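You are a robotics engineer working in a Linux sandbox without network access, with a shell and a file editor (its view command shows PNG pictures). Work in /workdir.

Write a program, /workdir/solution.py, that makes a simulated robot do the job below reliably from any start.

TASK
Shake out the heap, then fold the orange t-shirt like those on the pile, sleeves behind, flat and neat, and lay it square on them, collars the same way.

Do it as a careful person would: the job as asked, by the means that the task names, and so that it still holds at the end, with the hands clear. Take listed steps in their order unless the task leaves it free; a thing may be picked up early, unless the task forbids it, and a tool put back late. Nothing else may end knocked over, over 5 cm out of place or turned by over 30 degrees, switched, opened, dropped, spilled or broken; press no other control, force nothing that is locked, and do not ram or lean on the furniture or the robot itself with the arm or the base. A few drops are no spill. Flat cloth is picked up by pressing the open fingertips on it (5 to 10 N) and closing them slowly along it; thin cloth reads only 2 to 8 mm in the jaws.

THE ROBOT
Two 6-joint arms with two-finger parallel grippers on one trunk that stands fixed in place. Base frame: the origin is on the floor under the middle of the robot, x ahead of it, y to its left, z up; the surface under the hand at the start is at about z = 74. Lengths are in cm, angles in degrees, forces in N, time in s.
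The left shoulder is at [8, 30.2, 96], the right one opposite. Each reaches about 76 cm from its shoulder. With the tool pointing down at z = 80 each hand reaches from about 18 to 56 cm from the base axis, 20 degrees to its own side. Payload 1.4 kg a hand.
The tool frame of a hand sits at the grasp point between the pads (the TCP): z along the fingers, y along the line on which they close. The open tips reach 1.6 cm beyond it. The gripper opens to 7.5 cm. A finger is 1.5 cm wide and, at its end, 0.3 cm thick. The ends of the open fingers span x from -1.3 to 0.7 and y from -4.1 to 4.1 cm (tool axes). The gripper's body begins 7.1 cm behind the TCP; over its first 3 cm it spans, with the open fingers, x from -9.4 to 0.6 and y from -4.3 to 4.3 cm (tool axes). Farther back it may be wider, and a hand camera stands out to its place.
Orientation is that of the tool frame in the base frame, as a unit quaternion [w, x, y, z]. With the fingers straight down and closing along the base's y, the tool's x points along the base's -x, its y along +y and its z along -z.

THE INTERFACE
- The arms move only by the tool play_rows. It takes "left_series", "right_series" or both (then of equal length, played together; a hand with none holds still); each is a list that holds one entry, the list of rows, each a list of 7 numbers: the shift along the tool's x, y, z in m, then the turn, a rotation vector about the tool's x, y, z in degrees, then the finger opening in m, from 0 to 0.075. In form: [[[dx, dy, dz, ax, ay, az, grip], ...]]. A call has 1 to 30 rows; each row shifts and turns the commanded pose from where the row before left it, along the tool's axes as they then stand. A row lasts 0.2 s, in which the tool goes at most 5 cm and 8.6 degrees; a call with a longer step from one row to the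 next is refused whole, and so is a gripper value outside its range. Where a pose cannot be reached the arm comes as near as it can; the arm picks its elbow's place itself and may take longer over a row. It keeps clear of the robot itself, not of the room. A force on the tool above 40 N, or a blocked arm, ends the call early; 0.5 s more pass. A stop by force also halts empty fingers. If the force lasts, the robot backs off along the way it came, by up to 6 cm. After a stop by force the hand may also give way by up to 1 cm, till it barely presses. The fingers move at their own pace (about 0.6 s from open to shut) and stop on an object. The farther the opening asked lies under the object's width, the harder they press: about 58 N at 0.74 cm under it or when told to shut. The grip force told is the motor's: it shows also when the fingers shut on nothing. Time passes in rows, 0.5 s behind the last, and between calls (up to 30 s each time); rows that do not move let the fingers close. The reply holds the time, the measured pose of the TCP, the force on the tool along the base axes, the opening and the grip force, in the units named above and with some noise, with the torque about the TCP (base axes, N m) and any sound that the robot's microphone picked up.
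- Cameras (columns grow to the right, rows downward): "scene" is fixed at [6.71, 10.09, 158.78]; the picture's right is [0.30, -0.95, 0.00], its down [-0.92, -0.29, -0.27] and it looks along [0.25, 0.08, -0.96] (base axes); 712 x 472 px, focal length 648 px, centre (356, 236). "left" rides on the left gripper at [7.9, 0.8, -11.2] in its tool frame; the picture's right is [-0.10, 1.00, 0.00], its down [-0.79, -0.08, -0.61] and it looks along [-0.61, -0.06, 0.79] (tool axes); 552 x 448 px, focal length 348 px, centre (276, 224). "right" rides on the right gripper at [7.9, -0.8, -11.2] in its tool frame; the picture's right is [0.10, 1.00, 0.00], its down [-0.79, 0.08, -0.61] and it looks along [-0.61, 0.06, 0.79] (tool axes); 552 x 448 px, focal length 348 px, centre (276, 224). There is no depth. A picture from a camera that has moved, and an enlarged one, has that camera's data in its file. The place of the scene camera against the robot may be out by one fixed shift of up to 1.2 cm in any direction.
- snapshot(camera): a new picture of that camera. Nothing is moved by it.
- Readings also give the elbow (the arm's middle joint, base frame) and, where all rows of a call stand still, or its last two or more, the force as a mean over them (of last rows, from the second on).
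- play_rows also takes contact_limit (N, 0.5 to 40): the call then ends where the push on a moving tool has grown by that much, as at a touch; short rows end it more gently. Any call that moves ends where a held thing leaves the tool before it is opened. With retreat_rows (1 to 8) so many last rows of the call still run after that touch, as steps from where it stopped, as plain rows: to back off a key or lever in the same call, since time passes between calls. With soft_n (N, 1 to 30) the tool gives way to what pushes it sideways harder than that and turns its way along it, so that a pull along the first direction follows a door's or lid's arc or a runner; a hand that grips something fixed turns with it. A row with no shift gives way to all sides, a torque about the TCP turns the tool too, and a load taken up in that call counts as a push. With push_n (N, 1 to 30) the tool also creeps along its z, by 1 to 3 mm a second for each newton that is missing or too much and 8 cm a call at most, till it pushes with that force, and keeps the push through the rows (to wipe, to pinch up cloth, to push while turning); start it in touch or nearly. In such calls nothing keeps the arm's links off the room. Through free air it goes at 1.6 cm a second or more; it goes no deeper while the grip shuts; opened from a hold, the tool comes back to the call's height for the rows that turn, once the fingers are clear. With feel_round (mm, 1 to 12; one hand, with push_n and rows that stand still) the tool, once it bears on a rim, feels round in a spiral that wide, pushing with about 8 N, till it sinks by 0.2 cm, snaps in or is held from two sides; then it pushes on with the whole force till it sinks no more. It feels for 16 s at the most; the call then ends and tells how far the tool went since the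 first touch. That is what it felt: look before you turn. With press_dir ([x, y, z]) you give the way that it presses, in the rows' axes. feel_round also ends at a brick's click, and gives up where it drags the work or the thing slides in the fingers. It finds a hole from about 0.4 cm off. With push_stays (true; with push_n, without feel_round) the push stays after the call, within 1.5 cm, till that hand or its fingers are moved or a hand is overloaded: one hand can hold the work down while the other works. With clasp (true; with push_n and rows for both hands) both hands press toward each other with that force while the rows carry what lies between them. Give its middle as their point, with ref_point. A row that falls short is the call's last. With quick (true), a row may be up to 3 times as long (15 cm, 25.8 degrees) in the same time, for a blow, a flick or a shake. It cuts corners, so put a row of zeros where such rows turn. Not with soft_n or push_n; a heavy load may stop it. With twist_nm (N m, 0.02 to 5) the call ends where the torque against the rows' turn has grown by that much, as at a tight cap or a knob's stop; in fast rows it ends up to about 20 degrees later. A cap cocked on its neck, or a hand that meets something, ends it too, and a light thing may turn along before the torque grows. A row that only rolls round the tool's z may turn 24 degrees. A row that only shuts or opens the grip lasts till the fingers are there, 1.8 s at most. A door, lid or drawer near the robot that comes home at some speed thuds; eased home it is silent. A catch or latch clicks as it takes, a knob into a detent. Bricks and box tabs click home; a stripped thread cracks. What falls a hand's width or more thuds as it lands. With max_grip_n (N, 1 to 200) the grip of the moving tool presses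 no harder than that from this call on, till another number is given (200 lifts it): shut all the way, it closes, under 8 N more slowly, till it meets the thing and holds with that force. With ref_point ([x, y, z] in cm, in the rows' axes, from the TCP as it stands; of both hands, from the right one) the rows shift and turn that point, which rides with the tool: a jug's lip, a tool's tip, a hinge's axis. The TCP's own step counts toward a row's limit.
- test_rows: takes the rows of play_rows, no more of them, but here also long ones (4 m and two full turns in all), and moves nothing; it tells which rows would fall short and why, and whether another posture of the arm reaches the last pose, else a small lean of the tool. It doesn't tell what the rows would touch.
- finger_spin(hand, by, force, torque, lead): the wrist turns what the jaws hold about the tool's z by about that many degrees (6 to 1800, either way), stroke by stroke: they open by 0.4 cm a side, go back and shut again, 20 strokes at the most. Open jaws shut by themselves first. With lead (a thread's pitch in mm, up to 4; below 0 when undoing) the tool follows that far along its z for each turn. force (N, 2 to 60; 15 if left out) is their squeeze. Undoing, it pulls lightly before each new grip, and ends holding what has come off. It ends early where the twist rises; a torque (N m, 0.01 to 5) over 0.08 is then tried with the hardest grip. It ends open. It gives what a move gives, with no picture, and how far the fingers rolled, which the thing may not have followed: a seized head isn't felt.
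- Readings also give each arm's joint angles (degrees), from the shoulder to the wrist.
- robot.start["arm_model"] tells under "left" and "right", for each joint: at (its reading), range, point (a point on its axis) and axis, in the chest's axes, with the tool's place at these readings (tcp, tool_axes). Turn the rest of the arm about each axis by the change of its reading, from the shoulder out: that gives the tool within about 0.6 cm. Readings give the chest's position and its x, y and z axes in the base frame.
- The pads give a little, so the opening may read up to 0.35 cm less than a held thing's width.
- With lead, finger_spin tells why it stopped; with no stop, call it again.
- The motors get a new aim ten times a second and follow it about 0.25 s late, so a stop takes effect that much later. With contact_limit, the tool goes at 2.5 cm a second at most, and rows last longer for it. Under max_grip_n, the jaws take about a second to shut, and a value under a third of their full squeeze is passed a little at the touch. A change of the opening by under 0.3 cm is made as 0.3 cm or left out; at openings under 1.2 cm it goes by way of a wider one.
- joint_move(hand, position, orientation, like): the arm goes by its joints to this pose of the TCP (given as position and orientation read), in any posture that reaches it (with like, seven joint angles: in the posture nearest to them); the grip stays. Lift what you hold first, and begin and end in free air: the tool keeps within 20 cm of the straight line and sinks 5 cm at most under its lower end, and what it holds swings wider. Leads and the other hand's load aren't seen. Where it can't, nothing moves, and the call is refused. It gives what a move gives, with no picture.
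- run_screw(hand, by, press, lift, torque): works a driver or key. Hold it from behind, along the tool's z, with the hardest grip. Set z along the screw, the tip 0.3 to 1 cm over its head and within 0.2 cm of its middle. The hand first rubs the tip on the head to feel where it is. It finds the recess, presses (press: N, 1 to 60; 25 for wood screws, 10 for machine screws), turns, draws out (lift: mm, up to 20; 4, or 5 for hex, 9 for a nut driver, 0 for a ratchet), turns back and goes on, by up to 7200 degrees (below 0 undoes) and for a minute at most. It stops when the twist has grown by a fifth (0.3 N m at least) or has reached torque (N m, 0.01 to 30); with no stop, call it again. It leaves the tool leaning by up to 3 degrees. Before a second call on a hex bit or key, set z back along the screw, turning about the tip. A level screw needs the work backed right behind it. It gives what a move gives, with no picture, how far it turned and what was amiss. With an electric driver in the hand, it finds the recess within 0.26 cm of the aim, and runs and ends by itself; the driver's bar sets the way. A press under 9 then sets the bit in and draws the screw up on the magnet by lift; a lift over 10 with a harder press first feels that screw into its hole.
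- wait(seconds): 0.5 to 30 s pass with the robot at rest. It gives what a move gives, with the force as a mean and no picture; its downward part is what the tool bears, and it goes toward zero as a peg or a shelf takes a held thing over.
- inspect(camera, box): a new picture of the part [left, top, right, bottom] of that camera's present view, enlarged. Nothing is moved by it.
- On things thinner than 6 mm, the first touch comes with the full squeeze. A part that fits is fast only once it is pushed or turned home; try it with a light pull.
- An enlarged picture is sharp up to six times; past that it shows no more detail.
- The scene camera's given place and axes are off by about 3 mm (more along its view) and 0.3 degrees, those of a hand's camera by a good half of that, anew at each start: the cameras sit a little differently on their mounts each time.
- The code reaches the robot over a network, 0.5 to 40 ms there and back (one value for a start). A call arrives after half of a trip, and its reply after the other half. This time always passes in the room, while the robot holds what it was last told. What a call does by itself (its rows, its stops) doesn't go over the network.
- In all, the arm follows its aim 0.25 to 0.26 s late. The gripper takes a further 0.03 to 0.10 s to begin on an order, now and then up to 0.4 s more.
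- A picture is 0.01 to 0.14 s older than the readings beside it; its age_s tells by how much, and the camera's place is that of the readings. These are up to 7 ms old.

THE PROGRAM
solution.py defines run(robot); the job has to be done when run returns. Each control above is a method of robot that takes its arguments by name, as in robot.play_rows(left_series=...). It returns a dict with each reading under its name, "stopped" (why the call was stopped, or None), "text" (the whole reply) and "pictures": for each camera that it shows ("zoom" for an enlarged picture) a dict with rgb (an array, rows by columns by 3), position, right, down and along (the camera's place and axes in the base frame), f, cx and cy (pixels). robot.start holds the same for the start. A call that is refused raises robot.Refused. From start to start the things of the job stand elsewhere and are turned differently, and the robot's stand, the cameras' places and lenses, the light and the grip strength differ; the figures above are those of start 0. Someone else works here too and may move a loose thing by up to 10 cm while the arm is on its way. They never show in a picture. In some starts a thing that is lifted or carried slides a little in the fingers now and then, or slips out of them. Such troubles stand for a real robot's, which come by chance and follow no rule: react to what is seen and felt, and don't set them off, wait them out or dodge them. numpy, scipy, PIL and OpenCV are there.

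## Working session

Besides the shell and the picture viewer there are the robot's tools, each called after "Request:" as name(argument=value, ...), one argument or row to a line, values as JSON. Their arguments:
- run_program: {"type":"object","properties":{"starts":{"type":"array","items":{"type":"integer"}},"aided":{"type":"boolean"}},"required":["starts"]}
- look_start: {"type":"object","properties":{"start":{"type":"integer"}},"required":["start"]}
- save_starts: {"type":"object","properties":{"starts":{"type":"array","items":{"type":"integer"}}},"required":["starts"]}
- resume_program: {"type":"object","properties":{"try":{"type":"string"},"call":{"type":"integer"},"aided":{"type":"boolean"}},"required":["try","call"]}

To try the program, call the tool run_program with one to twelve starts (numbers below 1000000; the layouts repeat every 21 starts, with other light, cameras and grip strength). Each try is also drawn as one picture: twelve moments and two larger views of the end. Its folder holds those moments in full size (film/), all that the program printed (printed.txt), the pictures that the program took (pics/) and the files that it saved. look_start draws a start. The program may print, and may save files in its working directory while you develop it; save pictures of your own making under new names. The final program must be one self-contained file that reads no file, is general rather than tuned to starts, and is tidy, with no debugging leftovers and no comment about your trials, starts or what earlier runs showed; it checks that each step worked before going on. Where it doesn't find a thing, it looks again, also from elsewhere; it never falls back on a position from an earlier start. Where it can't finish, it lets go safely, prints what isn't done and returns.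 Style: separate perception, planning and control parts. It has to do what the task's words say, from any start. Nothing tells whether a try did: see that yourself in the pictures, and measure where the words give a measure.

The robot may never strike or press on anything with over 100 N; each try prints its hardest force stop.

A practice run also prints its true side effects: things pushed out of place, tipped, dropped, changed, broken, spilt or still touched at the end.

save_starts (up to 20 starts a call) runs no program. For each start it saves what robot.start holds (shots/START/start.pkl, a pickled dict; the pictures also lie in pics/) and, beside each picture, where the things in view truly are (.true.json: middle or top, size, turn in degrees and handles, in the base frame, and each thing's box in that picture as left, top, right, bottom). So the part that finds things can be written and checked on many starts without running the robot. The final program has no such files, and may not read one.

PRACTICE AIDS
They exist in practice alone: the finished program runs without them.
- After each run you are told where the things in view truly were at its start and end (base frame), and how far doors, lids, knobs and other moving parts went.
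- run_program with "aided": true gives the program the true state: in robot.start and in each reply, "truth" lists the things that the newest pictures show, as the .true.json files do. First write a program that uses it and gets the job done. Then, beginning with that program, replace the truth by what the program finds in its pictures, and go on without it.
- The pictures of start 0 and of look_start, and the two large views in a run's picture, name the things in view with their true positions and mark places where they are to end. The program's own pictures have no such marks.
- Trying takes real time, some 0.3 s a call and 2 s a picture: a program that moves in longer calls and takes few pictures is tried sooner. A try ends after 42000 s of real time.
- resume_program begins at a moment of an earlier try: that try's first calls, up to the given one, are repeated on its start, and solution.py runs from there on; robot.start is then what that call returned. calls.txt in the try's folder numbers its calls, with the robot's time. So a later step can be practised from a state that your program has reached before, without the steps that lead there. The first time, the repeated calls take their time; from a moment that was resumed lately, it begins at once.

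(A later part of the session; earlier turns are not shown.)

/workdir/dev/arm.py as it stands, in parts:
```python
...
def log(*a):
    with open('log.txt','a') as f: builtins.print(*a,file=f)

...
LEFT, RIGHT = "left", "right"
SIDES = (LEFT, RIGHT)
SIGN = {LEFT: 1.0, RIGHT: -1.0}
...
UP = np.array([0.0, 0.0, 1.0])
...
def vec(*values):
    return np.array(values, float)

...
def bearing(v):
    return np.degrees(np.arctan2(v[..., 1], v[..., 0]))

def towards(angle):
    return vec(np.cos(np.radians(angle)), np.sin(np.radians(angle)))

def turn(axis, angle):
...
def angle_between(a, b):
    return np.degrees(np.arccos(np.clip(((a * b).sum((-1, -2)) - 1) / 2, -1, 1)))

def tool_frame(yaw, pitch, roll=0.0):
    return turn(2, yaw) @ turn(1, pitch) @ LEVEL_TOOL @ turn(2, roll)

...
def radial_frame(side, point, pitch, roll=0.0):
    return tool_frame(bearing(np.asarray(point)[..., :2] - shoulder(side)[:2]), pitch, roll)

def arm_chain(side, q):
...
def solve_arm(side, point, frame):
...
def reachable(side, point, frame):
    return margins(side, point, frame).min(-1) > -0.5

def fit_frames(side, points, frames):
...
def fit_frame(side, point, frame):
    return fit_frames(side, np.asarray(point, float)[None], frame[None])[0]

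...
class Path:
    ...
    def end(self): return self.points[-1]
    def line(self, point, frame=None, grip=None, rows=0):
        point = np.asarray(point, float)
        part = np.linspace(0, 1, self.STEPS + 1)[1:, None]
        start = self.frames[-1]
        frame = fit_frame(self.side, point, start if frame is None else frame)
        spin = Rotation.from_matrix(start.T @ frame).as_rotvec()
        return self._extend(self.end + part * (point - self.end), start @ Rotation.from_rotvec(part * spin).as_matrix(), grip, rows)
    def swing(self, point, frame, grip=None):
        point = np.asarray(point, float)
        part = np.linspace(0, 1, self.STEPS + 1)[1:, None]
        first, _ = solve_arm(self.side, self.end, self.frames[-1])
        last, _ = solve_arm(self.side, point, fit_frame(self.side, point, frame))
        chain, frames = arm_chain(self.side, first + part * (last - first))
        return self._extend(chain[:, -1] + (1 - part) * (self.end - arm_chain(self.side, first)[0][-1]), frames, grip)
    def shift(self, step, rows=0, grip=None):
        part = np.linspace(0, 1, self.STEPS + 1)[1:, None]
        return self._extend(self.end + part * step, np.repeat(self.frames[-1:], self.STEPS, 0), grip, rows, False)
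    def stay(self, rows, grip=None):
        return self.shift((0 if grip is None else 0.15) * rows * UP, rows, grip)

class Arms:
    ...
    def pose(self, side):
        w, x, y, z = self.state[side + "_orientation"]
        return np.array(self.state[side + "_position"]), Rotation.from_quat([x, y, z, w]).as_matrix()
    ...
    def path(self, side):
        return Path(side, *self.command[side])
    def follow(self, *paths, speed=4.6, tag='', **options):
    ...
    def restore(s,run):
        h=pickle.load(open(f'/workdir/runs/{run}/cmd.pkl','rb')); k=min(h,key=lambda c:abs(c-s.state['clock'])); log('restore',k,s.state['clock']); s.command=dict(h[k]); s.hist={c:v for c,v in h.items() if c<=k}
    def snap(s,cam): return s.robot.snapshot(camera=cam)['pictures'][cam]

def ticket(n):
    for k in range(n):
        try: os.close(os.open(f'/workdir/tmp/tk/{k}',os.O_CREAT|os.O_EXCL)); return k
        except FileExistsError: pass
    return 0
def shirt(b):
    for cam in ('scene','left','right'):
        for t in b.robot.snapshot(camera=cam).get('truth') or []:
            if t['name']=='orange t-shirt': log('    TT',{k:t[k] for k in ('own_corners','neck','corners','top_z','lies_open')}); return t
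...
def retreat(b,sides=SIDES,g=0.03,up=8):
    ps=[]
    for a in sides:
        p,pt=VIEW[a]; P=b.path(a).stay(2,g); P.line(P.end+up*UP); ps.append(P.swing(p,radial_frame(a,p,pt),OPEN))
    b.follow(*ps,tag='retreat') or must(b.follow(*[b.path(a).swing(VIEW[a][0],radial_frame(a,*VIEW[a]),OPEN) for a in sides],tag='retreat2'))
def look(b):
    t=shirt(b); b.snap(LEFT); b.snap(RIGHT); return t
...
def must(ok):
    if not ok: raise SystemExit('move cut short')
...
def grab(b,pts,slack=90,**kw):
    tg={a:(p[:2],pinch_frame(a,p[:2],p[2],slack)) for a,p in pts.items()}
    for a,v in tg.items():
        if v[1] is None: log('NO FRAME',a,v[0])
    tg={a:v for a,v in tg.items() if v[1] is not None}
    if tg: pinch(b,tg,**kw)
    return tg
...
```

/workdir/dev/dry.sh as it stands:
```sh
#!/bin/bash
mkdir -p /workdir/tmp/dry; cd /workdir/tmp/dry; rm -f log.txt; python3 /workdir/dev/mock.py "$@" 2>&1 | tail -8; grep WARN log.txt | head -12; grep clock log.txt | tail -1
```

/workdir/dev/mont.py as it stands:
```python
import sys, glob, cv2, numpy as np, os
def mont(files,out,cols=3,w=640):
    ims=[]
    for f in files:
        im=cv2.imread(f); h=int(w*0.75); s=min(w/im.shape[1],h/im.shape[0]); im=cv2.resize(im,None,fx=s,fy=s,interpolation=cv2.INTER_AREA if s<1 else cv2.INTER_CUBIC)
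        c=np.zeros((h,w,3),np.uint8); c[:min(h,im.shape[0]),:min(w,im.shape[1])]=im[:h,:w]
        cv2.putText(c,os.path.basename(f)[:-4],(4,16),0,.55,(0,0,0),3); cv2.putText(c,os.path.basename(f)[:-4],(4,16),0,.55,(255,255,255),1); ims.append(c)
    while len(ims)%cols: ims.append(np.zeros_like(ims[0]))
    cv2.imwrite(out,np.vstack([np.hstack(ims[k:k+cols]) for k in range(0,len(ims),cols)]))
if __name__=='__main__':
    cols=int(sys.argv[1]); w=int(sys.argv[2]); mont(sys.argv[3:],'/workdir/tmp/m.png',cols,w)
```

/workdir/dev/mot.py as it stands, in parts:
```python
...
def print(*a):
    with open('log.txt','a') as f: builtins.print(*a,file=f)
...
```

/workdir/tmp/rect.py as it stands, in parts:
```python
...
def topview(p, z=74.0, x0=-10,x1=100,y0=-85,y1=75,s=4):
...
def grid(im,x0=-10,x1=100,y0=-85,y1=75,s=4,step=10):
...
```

```bash
cd /workdir && cat runs/017_start13/log.txt | cut -c1-260; ls runs/017_start13/pics/*.png; tail -22 runs/017_start13/calls.txt | tr '\n' ';'; python3 dev/mont.py 4 480 runs/017_start13/pics/0[2-9]*.png
```

```text
[start] real 0 clock 28.8 | l [ 49.8  31.3 139.8] e[0. 0. 0.] 0d F[-2.4, -0.9, -6.5] gap 0.17 | r [ 50.7  -9.2 139.3] e[0. 0. 0.] 0d F[4.5, 3.6, 4.8] gap 0.19
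    T [[49.4, 31.4, 140.6], [53.8, -7.9, 137.6], [53.0, 1.5, 88.4], [47.3, 37.6, 86.6]] neck [56.0, 14.4, 76.0] open 0.13
[hang] real 20 clock 31.9 | l [ 53.1  41.7 139.7] e[ 0.1  0.2 -1.3] 4d F[-2.9, -1.0, -5.2] gap 0.17 | r [ 52.2  -1.2 140.2] e[-0.8  0.3 -0.8] 3d F[-3.6, -0.4, -6.0] gap 0.19
    T [[52.8, 42.0, 140.3], [55.2, 0.4, 138.6], [47.2, 3.4, 89.3], [49.3, 42.1, 86.0]] neck [50.8, 19.1, 76.0] open 0.11
    TT {'own_corners': [[52.8, 42.0, 140.3], [55.2, 0.4, 138.6], [47.2, 3.3, 89.3], [49.3, 42.1, 86.0]], 'neck': [50.8, 19.1, 76.0], 'corners': [[53.9, -1.8, 85.1], [54.5, 45.8, 86.1], [50.9, 45.6, 86.9], [47.8, -1.6, 103.7]], 'top_z': 142.9, 'lies_open': 0.11
[lay] real 49 clock 38.3 | l [24.2 40.4 78.4] e[-0.9 -1.1  0.4] 3d F[2.1, -1.2, -0.7] gap 0.17 | r [25.  -1.2 78.2] e[-0.   0.3  0.2] 1d F[3.3, 3.6, -1.1] gap 0.19
    T [[23.3, 40.4, 77.5], [25.8, -2.7, 75.6], [43.1, 0.2, 74.1], [48.7, 43.7, 74.1]] neck [56.7, 19.5, 75.2] open 0.47
[retreat] real 20 clock 41.1 | l [ 29.8  51.8 105.2] e[-0.2 -0.1  0.2] 2d F[-2.3, -3.4, -3.4] gap 7.47 | r [ 30.  -21.7 105.6] e[0.  0.3 0.6] 2d F[1.5, 0.9, 2.3] gap 7.49
    T [[23.1, 39.7, 77.6], [27.3, -2.1, 74.3], [43.1, 0.2, 74.1], [48.7, 43.7, 74.1]] neck [56.7, 19.5, 75.2] open 0.47
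    TT {'own_corners': [[23.1, 39.7, 77.6], [27.3, -2.1, 74.3], [43.1, 0.2, 74.1], [48.7, 43.7, 74.1]], 'neck': [56.7, 19.5, 75.2], 'corners': [[26.4, -2.1, 75.1], [53.2, -2.1, 74.7], [54.4, 47.1, 75.7], [25.3, 44.2, 75.2]], 'top_z': 80.2, 'lies_open': 0.47}
A [55.94066557  5.05169867] C [28.42062534  4.75159894]
[hover] real 7 clock 44.6 | r [55.   4.6 79.7] e[-0.3 -0.1  1.8] 1d F[-3.3, -2.7, 1.8] gap 3.97 | l [28.4  4.8 79. ] e[-0.  -0.   0.9] 1d F[-0.1, 0.5, 0.6] gap 3.97
    T [[23.1, 39.7, 77.6], [27.4, -2.1, 74.3], [43.1, 0.2, 74.1], [48.7, 43.7, 74.1]] neck [56.7, 19.5, 75.2] open 0.47
[pinch] real 29 clock 47.0 | r [56.4  5.7 76.9] e[1.  0.9 3.7] 4d F[-3.1, -3.4, 5.0] gap 0.17 | l [28.7  4.2 76. ] e[ 0.3 -0.6  2.6] 2d F[-2.2, 3.3, 14.2] gap 0.49
    T [[21.2, 39.2, 76.0], [27.0, -1.6, 75.1], [43.2, 0.2, 74.3], [48.6, 43.7, 74.1]] neck [57.7, 19.7, 75.3] open 0.48
[liftAC] real 54 clock 52.2 | l [ 35.4  49.6 126.9] e[-0.6 -0.4 -1.1] 4d F[1.0, 0.9, 5.1] gap 0.25 | r [ 35.5  -9.7 128.7] e[-0.5  0.3  0.7] 2d F[0.4, -0.1, -2.2] gap 0.17
    T [[30.9, 48.9, 87.3], [32.7, 49.8, 120.6], [34.2, 0.4, 108.7], [40.7, 4.0, 74.1]] neck [36.7, -10.4, 108.8] open 0.15
    TT {'own_corners': [[30.9, 48.9, 87.3], [32.7, 49.8, 120.6], [34.2, 0.4, 108.7], [40.7, 4.0, 74.1]], 'neck': [36.7, -10.4, 108.8], 'corners': [[36.8, -13.0, 116.6], [38.0, -12.4, 101.1], [37.4, 50.5, 128.3], [30.9, 49.4, 90.0]], 'top_z': 128.3, 'lies_open'
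[layAC] real 52 clock 58.8 | l [26.2 49.5 77.4] e[-0.3 -0.7  0.4] 3d F[1.0, -1.2, 0.8] gap 0.25 | r [26.7 -9.3 78. ] e[0.2 0.9 1. ] 2d F[1.8, -0.6, 1.9] gap 0.17
    T [[39.4, 48.6, 74.2], [30.4, 52.0, 74.2], [41.5, -1.0, 76.5], [40.3, 4.9, 74.1]] neck [42.9, -13.5, 74.3] open 0.49
[retreat] real 11 clock 63.0 | l [ 29.8  52.3 104.2] e[-0.2  0.3 -0.8] 2d F[0.8, -0.7, -2.4] gap 7.5 | r [ 29.7 -21.5 104.9] e[-0.3  0.5 -0.1] 3d F[-0.5, 1.0, -1.7] gap 7.5
    T [[39.4, 48.5, 74.2], [31.2, 52.3, 74.2], [41.6, -1.0, 76.5], [40.3, 4.9, 74.1]] neck [43.1, -13.6, 74.2] open 0.5
    TT {'own_corners': [[39.4, 48.5, 74.2], [31.2, 52.3, 74.2], [41.6, -1.0, 76.5], [40.3, 4.9, 74.1]], 'neck': [43.1, -13.6, 74.2], 'corners': [[25.7, -9.6, 74.9], [48.8, -14.4, 74.7], [49.7, 54.1, 75.3], [25.3, 51.9, 75.3]], 'top_z': 77.8, 'lies_open': 0.5}
runs/017_start13/pics/026_scene.png
runs/017_start13/pics/030_scene.png
runs/017_start13/pics/031_left.png
runs/017_start13/pics/032_right.png
runs/017_start13/pics/036_left.png
runs/017_start13/pics/037_right.png
runs/017_start13/pics/040_scene.png
runs/017_start13/pics/041_left.png
runs/017_start13/pics/042_right.png
runs/017_start13/pics/045_scene.png
runs/017_start13/pics/047_scene.png
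runs/017_start13/pics/048_left.png
runs/017_start13/pics/049_right.png
18 28.8 s play_rows;19 31.9 s play_rows;20 31.9 s snapshot;21 38.3 s play_rows;22 41.1 s play_rows;23 41.1 s snapshot;24 41.1 s snapshot;25 41.1 s snapshot;26 44.6 s play_rows;27 47.0 s play_rows;28 47.0 s snapshot;29 47.1 s snapshot;30 52.2 s play_rows;31 52.2 s snapshot;32 52.2 s snapshot;33 52.2 s snapshot;34 58.8 s play_rows;35 58.8 s snapshot;36 63.0 s play_rows;37 63.0 s snapshot;38 63.0 s snapshot;39 63.0 s snapshot;
```

View /workdir/runs/017_start13/film.png

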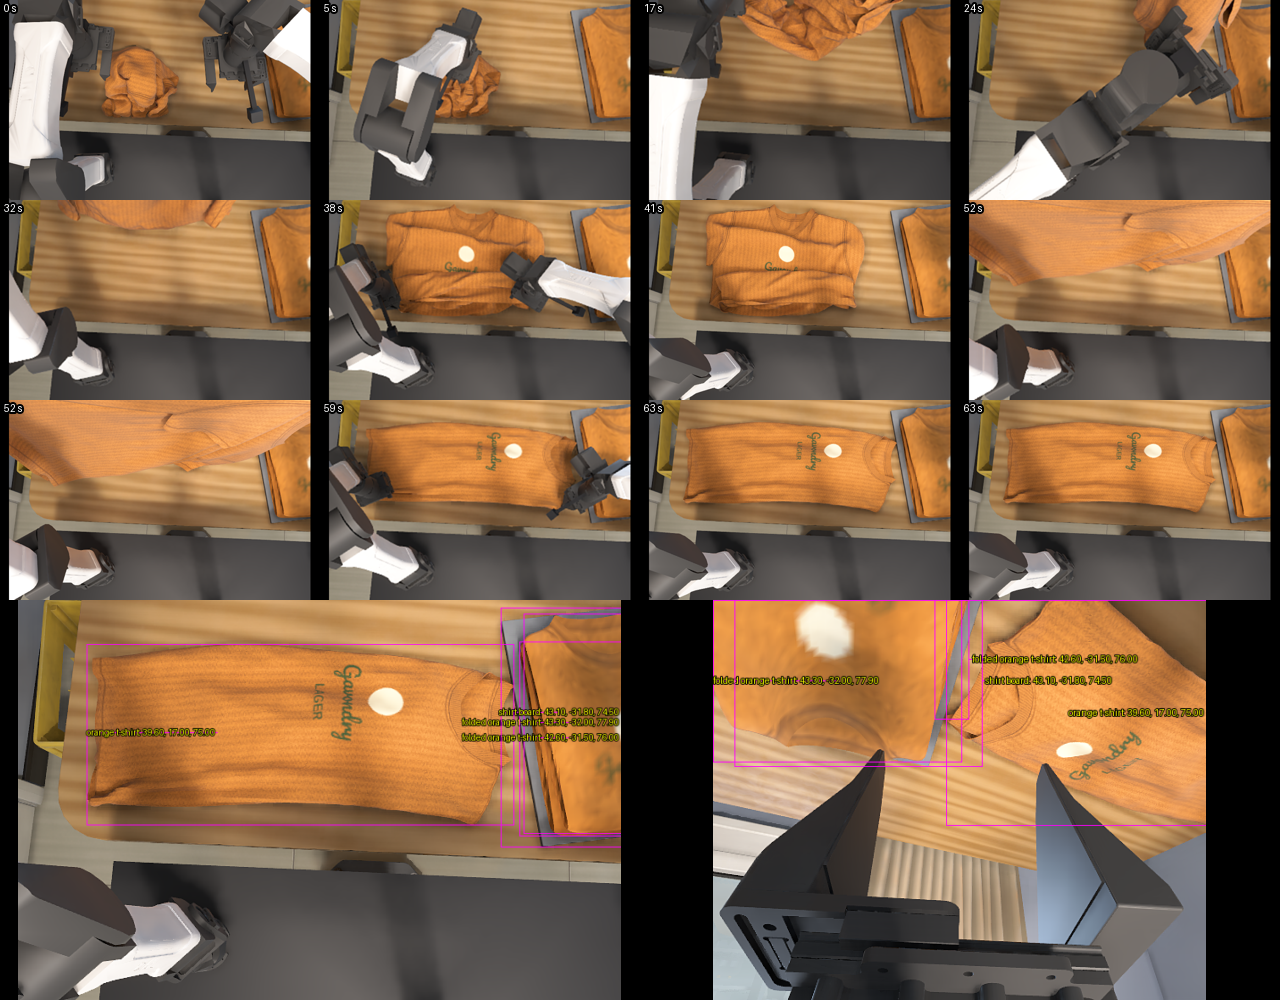

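```bash
cd /workdir
cat > dev/top.py <<'E'
import sys,json,numpy as np,cv2
sys.path.insert(0,'/workdir/tmp')
from rect import topview,grid
def load(f):
    j=json.load(open(f[:-4]+'.json')); j['rgb']=cv2.imread(f)[...,::-1]; return j
if __name__=='__main__':
    z=float(sys.argv[1]); kw=dict(x0=12,x1=80,y0=-50,y1=60,s=8); ims=[]
    for f in sys.argv[2:]:
        im=grid(topview(load(f),z,**kw),**kw); cv2.putText(im,f[-14:],(60,20),0,.6,(255,255,255),1); ims.append(im)
    if len(ims)%2 and len(ims)>1: ims.append(ims[0]*0)
    M=ims[0] if len(ims)==1 else np.vstack([np.hstack(ims[k:k+2]) for k in range(0,len(ims),2)])
    cv2.imwrite('/workdir/tmp/m.png',M[...,::-1])
E
cat runs/017_start13/pics/047_scene.json | head -30; python3 dev/top.py 75 runs/017_start13/pics/030_scene.png runs/017_start13/pics/047_scene.png; cp tmp/m.png tmp/m2.png;  python3 dev/mont.py 3 552 runs/017_start13/pics/0{36_left,37_right,40_scene,41_left,42_right,45_scene}.png
```

```text
{"position": [13.7, 15.31, 160.76], "right": [0.044, -0.999, 0.0], "down": [-0.9854, -0.0434, -0.1645], "along": [0.1643, 0.0072, -0.9864], "f": 648.4, "cx": 356.0, "cy": 236.0, "age_s": 0.042}
```

View /workdir/tmp/m2.png

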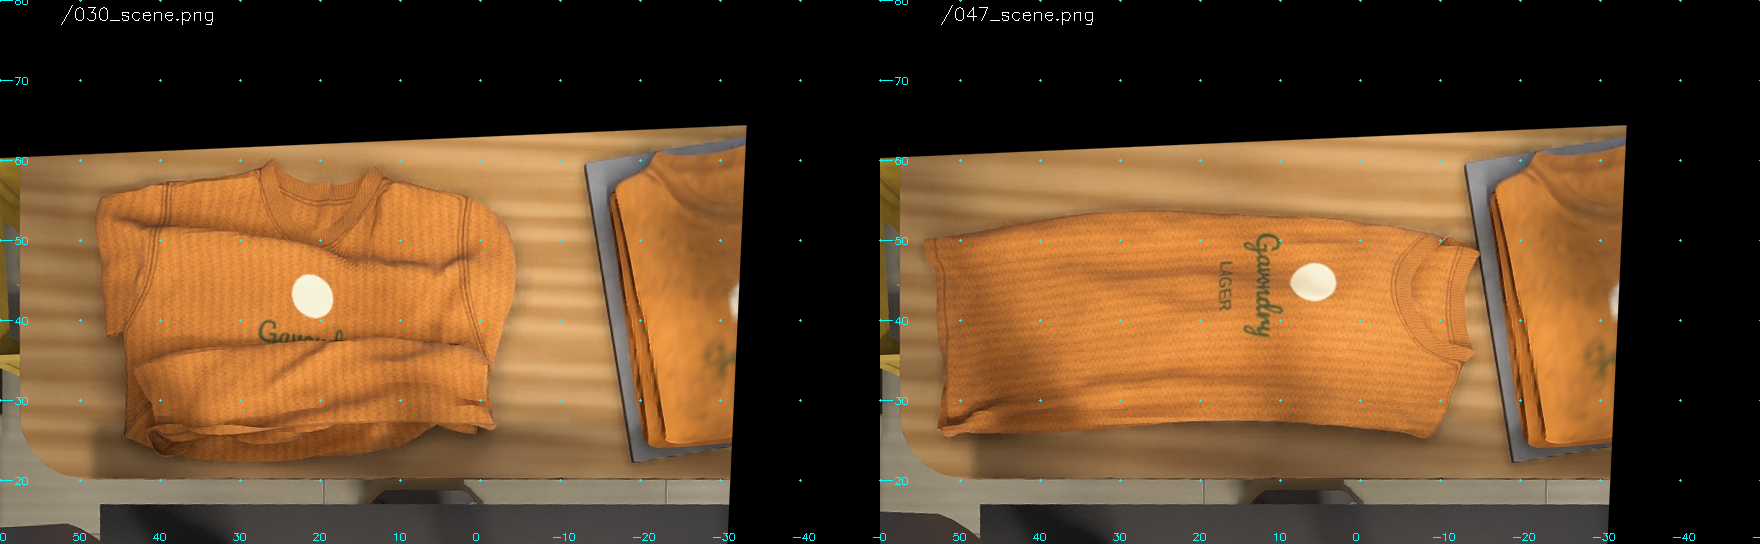

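View /workdir/tmp/m.png

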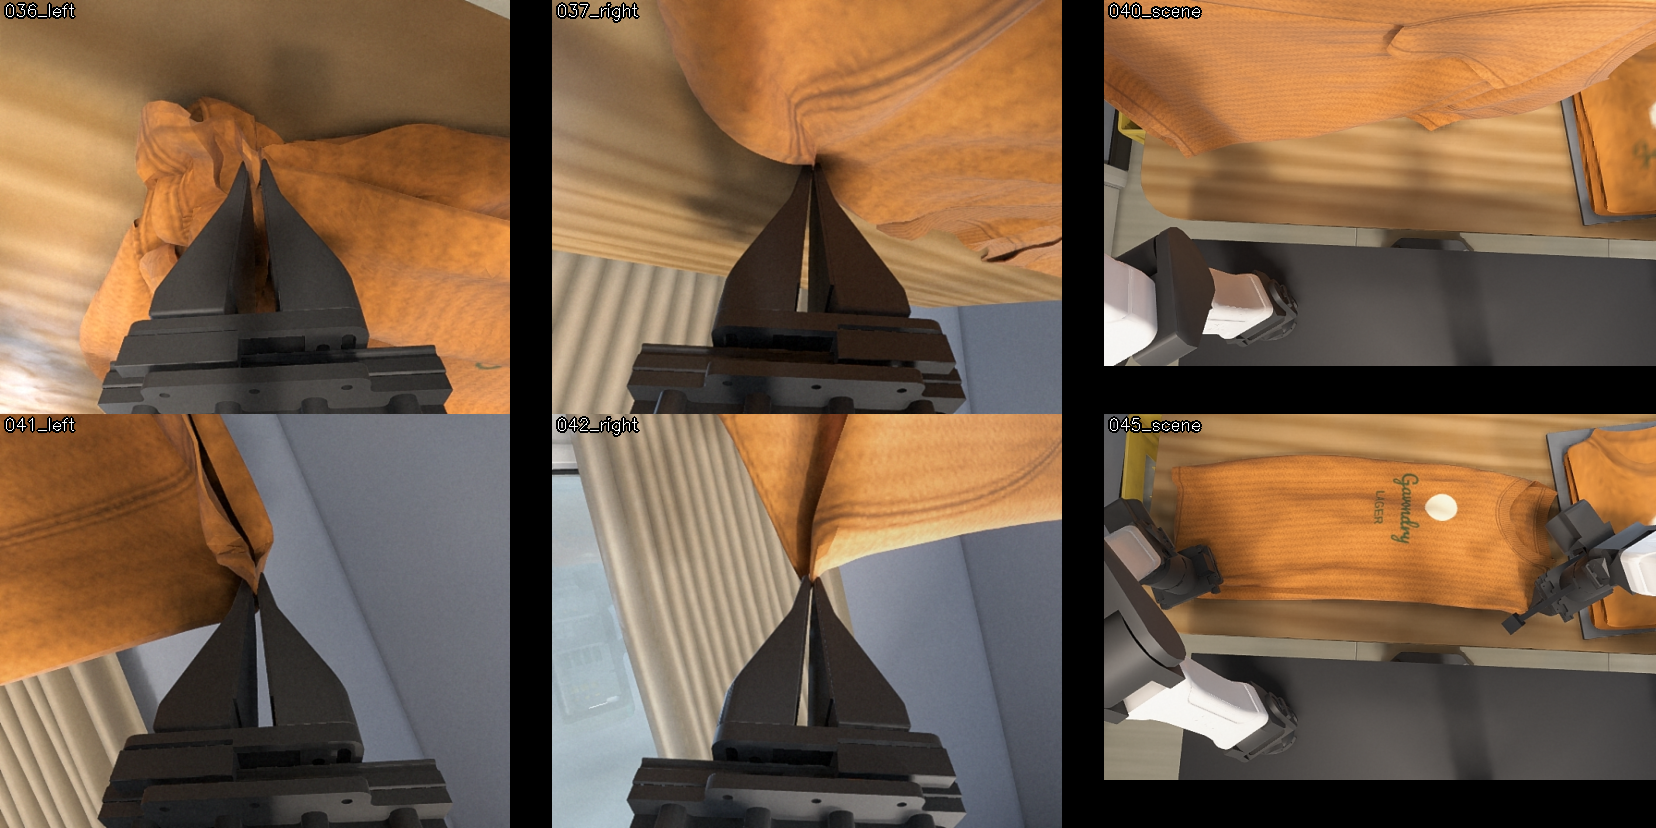

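```bash
cd /workdir
cat >> dev/arm.py <<'E'
def moves(b,ways,frames,tag,stay=0,**kw):
    ps=[]
    for a,pts in ways.items():
        P=b.path(a); P.shift(max(0,77-P.end[2])*UP)
        for p in pts: P.line(p[:3],turn(2,p[3] if len(p)>3 else 0)@frames[a])
        ps.append(P.stay(stay) if stay else P)
    must(b.follow(*ps,tag=tag,**kw))
def span(b): return np.linalg.norm(b.pose(LEFT)[0]-b.pose(RIGHT)[0])
E
cat > solution.py <<'E'
import sys; sys.path.insert(0,'/workdir/dev')
from arm import *
import arm
L,R=LEFT,RIGHT
def run(robot):
    try: go(robot)
    except SystemExit as e: log('ABORT',e)
def pair(pts,half,yc): return {a:[(x,yc+SIGN[a]*half,z) for x,z in pts] for a in SIDES}
def go(robot):
    b=Arms(robot); b.restore('017_start13'); yc=21
    arm.VIEW={L:(vec(30,52,105),72),R:(vec(30,-22,105),72)}
    tg=grab(b,{R:(54.3,1,115),L:(28.5,-.5,135)},opening=.045)
    F={a:tg[a][1] for a in SIDES}
    moves(b,{L:[(28,0,85),(32,22,100,-30)],R:[(54,1,85),(52,-4,100,-30)]},F,'lift')
    F={L:tool_frame(-20,90),R:tool_frame(-20,90)}
    moves(b,pair([(48,131),(62,133)],32,yc),F,'hang',stay=6,speed=3.5); log('span',span(b)); shirt(b)
    moves(b,pair([(62,128),(58,121),(23,87),(23,82)],32,yc),F,'flat',speed=3)
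    retreat(b); t=look(b)
    h2=np.array(max(t['own_corners'][:2],key=lambda c:c[0])[:2]); n=np.array(t['neck'][:2])
    d=h2-n; ax=-towards(bearing(d)+np.degrees(np.arctan2(23.2,65))); lat=vec(-ax[1],ax[0])
    A=n+14.3*lat-2.6*ax; C=h2-8.9*lat+1.3*ax; log('A',A,'C',C,ax)
    tg=grab(b,{R:(*A,90),L:(*C,90)},slack=20,opening=.05); b.snap(L); b.snap(R)
    F={a:tg[a][1] for a in SIDES}
    moves(b,pair([(44,90)],29,yc),F,'liftAC')
    moves(b,pair([(46,128)],31.5,yc),F,'liftAC',stay=6,speed=3.5); log('span',span(b)); shirt(b)
    moves(b,pair([(46,124),(25,108),(25,106.5),(52,79),(53,77)],31.5,yc),F,'layAC',speed=2.5); log('span',span(b))
    retreat(b); t=look(b)
E
TRUTH="dict(own_corners=[[25,53,74],[55,53,74],[45,50,74],[45,-10,74]],neck=[32,-12,74])" dev/dry.sh 13 2>&1 | tail -30 | cut -c1-200; grep "^A" tmp/dry/log.txt
```

```text
[retreat] real 0 clock 43.7 | l [ 30.  52. 105.] e[0. 0. 0.] 0d F[-0.2, 0.7, 0.5] gap 7.5 | r [ 30. -22. 105.] e[0. 0. 0.] 0d F[-0.1, 0.0, 0.4] gap 7.5
A [46.29284374 -9.36094374] C [46.10358466 51.67569107] [ 0.00273189 -0.99999627]
```

```bash
cd /workdir; ls runs | tail -3; cat solution.py | head -14
```

```text
015_start13
016_start13
017_start13
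import sys; sys.path.insert(0,'/workdir/dev')
from arm import *
import arm
L,R=LEFT,RIGHT
def run(robot):
    try: go(robot)
    except SystemExit as e: log('ABORT',e)
def pair(pts,half,yc): return {a:[(x,yc+SIGN[a]*half,z) for x,z in pts] for a in SIDES}
def go(robot):
    b=Arms(robot); b.restore('017_start13'); yc=21
    arm.VIEW={L:(vec(30,52,105),72),R:(vec(30,-22,105),72)}
    tg=grab(b,{R:(54.3,1,115),L:(28.5,-.5,135)},opening=.045)
    F={a:tg[a][1] for a in SIDES}
    moves(b,{L:[(28,0,85),(32,22,100,-30)],R:[(54,1,85),(52,-4,100,-30)]},F,'lift')
```

Request:
resume_program(
  try="017_start13",
  call=25,
  aided=true,
)

```text
start 13: the program ran to its end; ended at 46 s after 1 calls; force stops 0; side effects: none; picture: runs/018_start13/film.png
truly, at the start (base frame, cm): orange t-shirt middle [31.6, 22.6, 78.6], its own corners (two of the hem, then the upper outer ends) [[21.8, 26.9, 74.2], [25.0, 25.0, 74.1], [22.0, 18.7, 77.0], [22.1, 20.0, 74.4]], the middle of its top edge [37.4, 20.5, 81.9], 12% lying open; folded orange t-shirt middle [43.3, -32.0, 77.9], turned -79.0 degrees; folded orange t-shirt middle [42.6, -31.5, 76.0], turned -82.0 degrees; shirt board middle [43.1, -31.8, 74.5], turned -81.0 degrees
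truly, at the end (base frame, cm): orange t-shirt middle [38.1, 20.8, 75.2], its own corners (two of the hem, then the upper outer ends) [[23.1, 39.7, 77.6], [27.3, -2.1, 74.3], [43.1, 0.2, 74.1], [48.7, 43.7, 74.1]], the middle of its top edge [56.7, 19.5, 75.2], 47% lying open; folded orange t-shirt middle [43.3, -32.0, 77.9], turned -79.0 degrees; folded orange t-shirt middle [42.6, -31.5, 76.0], turned -82.0 degrees; shirt board middle [43.1, -31.8, 74.5], turned -81.0 degrees
```

```bash
cd /workdir && cat runs/018_start13/log.txt | cut -c1-300
```

```text
restore 41.1 41.1
[hover] real 3 clock 46.3 | r [53.1  0.  86.3] e[-0.5 -0.7  8.4] 1d F[-5.4, -4.8, -0.1] gap 4.48 | l [29.1 -0.4 83.7] e[0.6 0.1 5.6] 3d F[-0.3, -0.1, 1.9] gap 4.46
    ! right hand out of reach, approached as far as the arm can: row 23 (row 23: the arm would meet the other arm; short by 2.6 cm and 0.0 degrees)
    T [[23.1, 39.7, 77.6], [27.3, -2.1, 74.3], [43.1, 0.2, 74.1], [48.7, 43.7, 74.1]] neck [56.7, 19.5, 75.2] open 0.47
ABORT move cut short
```

```bash
cd /workdir && cp solution.py dev/e7.py
cat > solution.py <<'E'
import sys; sys.path.insert(0,'/workdir/dev')
from arm import *
import arm, json
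L,R=LEFT,RIGHT
def run(robot):
    b=Arms(robot); rng=np.random.default_rng(ticket(12)+100)
    home={L:vec(35,42,112),R:vec(35,-32,112)}
    b.follow(*[b.path(a).line(b.pose(a)[0]+8*UP).swing(home[a],radial_frame(a,home[a],70)) for a in SIDES])
    out=[]
    while len(out)<130:
        c=vec(rng.uniform(28,55),rng.uniform(-25,25),rng.choice([76.5,78,85,100,115])); d=vec(*towards(rng.uniform(-10,190)),rng.choice([0,0,0,.3,-.3]))
        P={};F={};ok=True
        for a in SIDES:
            h=np.linspace(20,2,28)[:,None]
            P[a]=c+SIGN[a]*d*h+vec(0,SIGN[a],0)*np.maximum(h-12,0)*1.5; P[a][:,2]=np.maximum(P[a][:,2],76)
            F[a]=fit_frame(a,P[a][14],radial_frame(a,P[a][14],rng.uniform(65,95),rng.uniform(-110,110)))
            F[a]=fit_frames(a,P[a],np.repeat(F[a][None],28,0))
            ok&=reachable(a,P[a],F[a]).all() and angle_between(F[a][1:],F[a][:-1]).max()<8
        if not ok: continue
        ser={}
        for a in SIDES:
            p0,R0,_=b.command[a]; rows=[]
            for p,Rr in zip(P[a],F[a]):
                rows.append([*map(float,R0.T@(p-p0)/100),*map(float,Rotation.from_matrix(R0.T@Rr).as_rotvec(degrees=True)),0.04]); p0,R0=p,Rr
            ser[a+'_series']=[rows]
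        try: txt=robot.test_rows(**ser)['text']
        except robot.Refused as e: txt='REFUSED '+str(e)
        out.append(dict(P=P,F=F,text=txt))
        pickle.dump(out,open('pairs.pkl','wb'))
E
rm -f tmp/tk/*; cat dev/mock.py | head -50
```

```text
import sys, pickle, json, glob, runpy, numpy as np
sys.path.insert(0,'/workdir/dev')
import arm
from arm import *
class Refused(Exception): pass
class Mock:
    Refused=Refused
    def __init__(s,i):
        s.start=pickle.load(open(f'/workdir/shots/{i}/start.pkl','rb'))
        s.truth=json.load(open(f'/workdir/shots/{i}/pics/000_scene.true.json'))['things']; s.start['truth']=s.truth; s.clock=0
        if os.environ.get('TRUTH'): s.truth[0].update(eval(os.environ['TRUTH']))
        init=arm.Arms.__init__
        def hook(arms,robot): init(arms,robot); s.arms=arms
        arm.Arms.__init__=hook
    def reply(s):
        r=dict(s.start); r['pictures']={}; r['text']=''; r['clock']=round(s.clock,1)
        for a,(p,R,g) in s.arms.command.items():
            q=Rotation.from_matrix(R).as_quat(); r[a+'_position']=list(p); r[a+'_orientation']=[q[3],*q[:3]]; r[a+'_finger_gap']=max(g*100,0.6)
        return r
    def play_rows(s,left_series=None,right_series=None,quick=False,**kw):
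        for a,ser in (('left',left_series),('right',right_series)):
            if ser is None: continue
            rows=ser[0]; assert 1<=len(rows)<=30; k=3 if quick else 1
            for i,row in enumerate(rows):
                if np.linalg.norm(row[:3])>.05*k+1e-9 or np.linalg.norm(row[3:6])>8.6*k or not 0<=row[6]<=.075: raise Refused(f'{a} {i} {row}')
        s.clock+=.2*len(rows)+.5
        return s.reply()
    def joint_move(s,**kw): s.clock+=2; return s.reply()
    def wait(s,seconds): s.clock+=seconds; return s.reply()
    def snapshot(s,camera): return {'pictures':{camera:s.start['pictures'][camera]},'truth':s.truth}
    def inspect(s,camera,box): return {'pictures':{'zoom':s.start['pictures'][camera]},'truth':s.truth}
if __name__=='__main__':
    runpy.run_path('/workdir/solution.py')['run'](Mock(int(sys.argv[1])))
```

Request:
run_program(
  starts=[13,13,2,3,5,6],
  aided=true,
)

```text
start 13: the program ran to its end; ended at 6 s after 131 calls; force stops 0; side effects: none; picture: runs/019_start13/film.png
truly, at the start (base frame, cm): orange t-shirt middle [31.6, 22.6, 78.6], its own corners (two of the hem, then the upper outer ends) [[21.8, 26.9, 74.2], [25.0, 25.0, 74.1], [22.0, 18.7, 77.0], [22.1, 20.0, 74.4]], the middle of its top edge [37.4, 20.5, 81.9], 12% lying open; folded orange t-shirt middle [43.3, -32.0, 77.9], turned -79.0 degrees; folded orange t-shirt middle [42.6, -31.5, 76.0], turned -82.0 degrees; shirt board middle [43.1, -31.8, 74.5], turned -81.0 degrees
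truly, at the end (base frame, cm): orange t-shirt middle [31.6, 22.6, 78.6], its own corners (two of the hem, then the upper outer ends) [[21.8, 26.9, 74.2], [25.0, 25.0, 74.1], [22.0, 18.7, 77.0], [22.1, 20.0, 74.4]], the middle of its top edge [37.4, 20.5, 81.9], 12% lying open; folded orange t-shirt middle [43.3, -32.0, 77.9], turned -79.0 degrees; folded orange t-shirt middle [42.6, -31.5, 76.0], turned -82.0 degrees; shirt board middle [43.1, -31.8, 74.5], turned -81.0 degrees

start 2: the program ran to its end; ended at 5 s after 131 calls; force stops 0; side effects: none; picture: runs/019_start2/film.png
truly, at the start (base frame, cm): orange t-shirt middle [32.4, 16.4, 78.6], its own corners (two of the hem, then the upper outer ends) [[42.2, 12.1, 74.2], [39.0, 14.0, 74.1], [42.0, 20.3, 77.0], [41.9, 18.9, 74.4]], the middle of its top edge [26.6, 18.5, 81.9], 12% lying open; folded orange t-shirt middle [50.0, -36.1, 77.9], turned -95.0 degrees; folded orange t-shirt middle [49.5, -35.5, 76.0], turned -98.0 degrees; shirt board middle [49.9, -35.9, 74.5], turned -96.0 degrees
truly, at the end (base frame, cm): orange t-shirt middle [32.4, 16.4, 78.6], its own corners (two of the hem, then the upper outer ends) [[42.2, 12.1, 74.2], [39.0, 14.0, 74.1], [42.0, 20.3, 77.0], [41.9, 18.9, 74.4]], the middle of its top edge [26.6, 18.5, 81.9], 12% lying open; folded orange t-shirt middle [50.0, -36.1, 77.9], turned -95.0 degrees; folded orange t-shirt middle [49.5, -35.5, 76.0], turned -98.0 degrees; shirt board middle [49.9, -35.9, 74.5], turned -96.0 degrees

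start 3: the program ran to its end; ended at 8 s after 131 calls; force stops 0; side effects: none; picture: runs/019_start3/film.png
truly, at the start (base frame, cm): orange t-shirt middle [31.4, 23.5, 78.1], its own corners (two of the hem, then the upper outer ends) [[21.9, 22.2, 74.9], [32.2, 25.7, 74.1], [22.7, 12.8, 74.8], [23.8, 29.9, 74.1]], the middle of its top edge [42.0, 20.1, 74.4], 12% lying open; folded orange t-shirt middle [49.6, -30.2, 77.9], turned -73.0 degrees; folded orange t-shirt middle [48.8, -29.8, 76.0], turned -76.0 degrees; shirt board middle [49.4, -30.0, 74.5], turned -75.0 degrees
truly, at the end (base frame, cm): orange t-shirt middle [31.4, 23.5, 78.1], its own corners (two of the hem, then the upper outer ends) [[21.9, 22.2, 74.9], [32.2, 25.7, 74.1], [22.7, 12.8, 74.8], [23.8, 29.9, 74.1]], the middle of its top edge [42.0, 20.1, 74.4], 12% lying open; folded orange t-shirt middle [49.6, -30.2, 77.9], turned -73.0 degrees; folded orange t-shirt middle [48.8, -29.8, 76.0], turned -76.0 degrees; shirt board middle [49.4, -30.0, 74.5], turned -75.0 degrees

start 5: the program ran to its end; ended at 5 s after 131 calls; force stops 0; side effects: none; picture: runs/019_start5/film.png
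truly, at the start (base frame, cm): orange t-shirt middle [27.6, 20.5, 78.1], its own corners (two of the hem, then the upper outer ends) [[37.1, 21.8, 74.9], [26.8, 18.3, 74.1], [36.3, 31.2, 74.8], [35.2, 14.1, 74.1]], the middle of its top edge [17.0, 23.9, 74.4], 12% lying open; folded orange t-shirt middle [46.4, -31.7, 77.9], turned -77.0 degrees; folded orange t-shirt middle [45.7, -31.3, 76.0], turned -79.0 degrees; shirt board middle [46.2, -31.5, 74.5], turned -78.0 degrees
truly, at the end (base frame, cm): orange t-shirt middle [27.6, 20.5, 78.1], its own corners (two of the hem, then the upper outer ends) [[37.1, 21.8, 74.9], [26.8, 18.3, 74.1], [36.3, 31.2, 74.8], [35.2, 14.1, 74.1]], the middle of its top edge [17.0, 23.9, 74.4], 12% lying open; folded orange t-shirt middle [46.4, -31.7, 77.9], turned -77.0 degrees; folded orange t-shirt middle [45.7, -31.3, 76.0], turned -79.0 degrees; shirt board middle [46.2, -31.5, 74.5], turned -78.0 degrees

start 6: the program ran to its end; ended at 7 s after 131 calls; force stops 0; side effects: none; picture: runs/019_start6/film.png
truly, at the start (base frame, cm): orange t-shirt middle [31.4, 18.5, 78.1], its own corners (two of the hem, then the upper outer ends) [[21.9, 17.2, 74.9], [32.3, 20.7, 74.1], [22.7, 7.8, 74.8], [23.9, 24.9, 74.1]], the middle of its top edge [42.0, 15.0, 74.4], 12% lying open
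truly, at the end (base frame, cm): orange t-shirt middle [31.4, 18.5, 78.1], its own corners (two of the hem, then the upper outer ends) [[21.9, 17.2, 74.9], [32.3, 20.7, 74.1], [22.7, 7.8, 74.8], [23.9, 24.9, 74.1]], the middle of its top edge [42.0, 15.0, 74.4], 12% lying open; folded orange t-shirt middle [51.0, -35.1, 77.9], turned -98.0 degrees; folded orange t-shirt middle [50.5, -34.4, 76.0], turned -101.0 degrees; shirt board middle [50.9, -34.8, 74.5], turned -100.0 degrees
```

```bash
cd /workdir && python3 - <<'E'
import pickle,glob,re,collections
D=sum([pickle.load(open(f,'rb')) for f in glob.glob('runs/019_*/pairs.pkl')],[])
print(len(D))
for d in D[:5]: print(d['text'][:700]); print('--')
E
```

```text
650
left hand would fall short: row 13, 14, 15, 16 (row 13: the arm would meet the other arm; short by 0.6 cm and 0.0 degrees; another posture of the arm reaches the last pose)
right hand would fall short: row 15, 16 (row 15: the arm would meet the other arm; short by 0.7 cm and 0.0 degrees; another posture of the arm reaches the last pose)
--
left hand would fall short: row 19 (row 19: the arm would meet the other arm; short by 0.5 cm and 0.0 degrees; another posture of the arm reaches the last pose)
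--
left hand would fall short: row 25 (row 25: the arm would meet the other arm; short by 0.3 cm and 0.0 degrees; another posture of the arm reaches the last pose)
--
left hand would fall short: row 20, 21, 22 (row 20: the arm would meet the other arm; short by 0.7 cm and 0.0 degrees; another posture of the arm reaches the last pose)
right hand would fall short: row 21, 22 (row 21: the arm would meet the other arm; short by 0.7 cm and 0.0 degrees; another posture of the arm reaches the last pose)
--
left hand would fall short: row 1, 2, 3, 4, 5, 6, 7, 8, 9, 10, 11, 12, 13, 14, 15, 16, 17, 18, 19, 20, 21, 22, 23, 24, 25, 26, 27, 28 (row 1: joint 6 at its end (1 is at the shoulder); short by 26.5 cm and 92.0 degrees; another posture of the arm reaches the last pose)
--
```

```bash
cd /workdir && cat > tmp/fitclear.py <<'E'
import sys; sys.path.insert(0,'dev')
from arm import *
import glob,re
from scipy.optimize import least_squares
D=sum([pickle.load(open(f,'rb')) for f in glob.glob('runs/019_*/pairs.pkl')],[])
S=[]
for d in D:
    m=re.findall(r'\(row (\d+): ([^;]*);',d['text'])
    if not m: continue
    k,why=min((int(a),w) for a,w in m)
    if 'other arm' in why and k>2: S.append({a:((d['P'][a][k-1]+d['P'][a][k-2])/2,d['F'][a][k-1]) for a in SIDES})
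print(len(S))
def links(a):
    p=np.array([s[a][0] for s in S]); F=np.array([s[a][1] for s in S]); q,_=solve_arm(a,p,F); ch,_=arm_chain(a,q); s=-SIGN[a]
    yaw=turn(2,s*q[:,0]); link=yaw@turn(1,q[:,1]+q[:,2]+q[:,3]-90)
    return p,F,ch,link
Lk={a:links(a) for a in SIDES}
hand0=np.array([[7.9,0,-11.2,2.5],[0,2,0,1.2],[0,-2,0,1.2],[-1,3.5,-7.5,2],[-1,-3.5,-7.5,2],[-8,3.5,-8,2],[-8,-3.5,-8,2],[-4.4,0,-12,3.5],[-4.4,0,-17,3.5],[2,0,-11,1.5]])
link0=np.array([[7.4,0,5,3.5],[4,0,3,3.5]])
def spheres(a,x):
    p,F,ch,link=Lk[a]; h=x[:40].reshape(-1,4); l=x[40:48].reshape(-1,4); r=x[48:]
    t=np.linspace(0,1,6)[None,:,None]
    C=[p[:,None]+h[:,:3]@np.swapaxes(F,1,2), ch[:,2:3]+l[:,:3]@np.swapaxes(link,1,2), ch[:,1:2]+t*(ch[:,2:3]-ch[:,1:2]), ch[:,0:1]+t[:,:5]*(ch[:,1:2]-ch[:,0:1])]
    return np.concatenate(C,1),np.concatenate([h[:,3],l[:,3],np.linspace(r[0],r[1],6),np.full(5,r[2])])
def clear(x,soft=0):
    A,ra=spheres(LEFT,x); B,rb=spheres(RIGHT,x)
    d=(np.linalg.norm(A[:,:,None]-B[:,None],axis=-1)-ra[:,None]-rb[None]).reshape(len(A),-1)
    return d.min(1) if not soft else d.min(1)-soft*np.log(np.exp(-(d-d.min(1,keepdims=True))/soft).sum(1))
x0=np.concatenate([hand0.ravel(),link0.ravel(),[5,4,5]])
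c=clear(x0); print('init',np.percentile(c,[1,10,50,90,99]).round(1))
x=x0
for soft in (.7,.2):
    x=least_squares(lambda x:np.concatenate([clear(x,soft),.25*(x-x0)]),x,loss='soft_l1',max_nfev=40).x
    c=clear(x); print(np.percentile(c,[0,1,10,50,90,99,100]).round(1))
print(x[:40].reshape(-1,4).round(1),x[40:48].reshape(-1,4).round(1),x[48:].round(1))
E
python3 tmp/fitclear.py
```

```text
219
init [-3.1 -2.4 -0.3  1.9  3.4]
[-2.7 -1.3 -0.3  0.3  0.9  1.6  2.4]
[-2.9 -1.7 -0.5  0.   0.6  1.2  2.2]
[[  9.1   0.  -12.4   1. ]
 [  0.1   3.7   1.2   1.6]
 [ -0.5  -5.2  -3.6   1.4]
 [ -1.4   3.9  -7.7   0.7]
 [ -0.3  -4.5  -8.7   1.2]
 [-10.    3.   -5.8   1.2]
 [ -9.7  -4.1  -6.4   1.1]
 [ -4.5  -0.1 -15.6   3.2]
 [ -4.6   2.  -18.7   2.3]
 [  2.1   0.4 -10.8   0.3]] [[ 8.  -0.1  6.9  3.4]
 [ 0.3 -0.3 -0.4  5.1]] [6.4 1.4 5. ]
```

```bash
cd /workdir && cat >> tmp/fitclear.py <<'E'
print('tidy')
def build(y):
    h=[[y[0],0,y[1],y[2]],[0,y[3],y[4],y[5]],[0,-y[3],y[4],y[5]],[y[6],y[7],y[8],y[9]],[y[6],-y[7],y[8],y[9]],[y[10],y[11],y[12],y[13]],[y[10],-y[11],y[12],y[13]],[-4.4,0,y[14],y[15]],[-4.4,0,y[16],y[17]],[2,0,-11,y[18]]]
    return np.concatenate([np.ravel(h),[y[19],0,y[20],y[21],y[22],0,y[23],y[24]],y[25:]])
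y0=vec(8.5,-12,1.5, 3,0,1.5, -1,4,-7.5,1.5, -9,3.5,-7,1.5, -12,3.3,-17,3.3,1, 7.4,6.5,3.5, 0,0,5, 5,4,5)
y=y0
for soft in (.5,.2):
    y=least_squares(lambda y:np.concatenate([clear(build(y),soft),.6*(y-y0)]),y,loss='soft_l1',max_nfev=40).x
    print(np.percentile(clear(build(y)),[0,1,10,50,90,99,100]).round(1))
x=build(y); print(x[:40].reshape(-1,4).round(1),x[40:48].reshape(-1,4).round(1),x[48:].round(1))
E
python3 tmp/fitclear.py | sed -n '/tidy/,$p'
```

```text
tidy
[-2.9 -1.5 -0.4  0.1  0.9  1.5  2.4]
[-3.  -1.6 -0.6  0.   0.8  1.4  2.4]
[[  9.    0.  -12.5   0.9]
 [  0.    5.1  -0.8   0.9]
 [  0.   -5.1  -0.8   0.9]
 [ -0.5   5.   -7.6   0.9]
 [ -0.5  -5.   -7.6   0.9]
 [ -9.7   3.9  -6.1   1.1]
 [ -9.7  -3.9  -6.1   1.1]
 [ -4.4   0.  -11.7   0.9]
 [ -4.4   0.  -15.9   3.4]
 [  2.    0.  -11.    0.5]] [[ 7.9  0.   6.7  3.5]
 [ 0.3  0.  -0.3  5.1]] [6.2 1.6 5. ]
```

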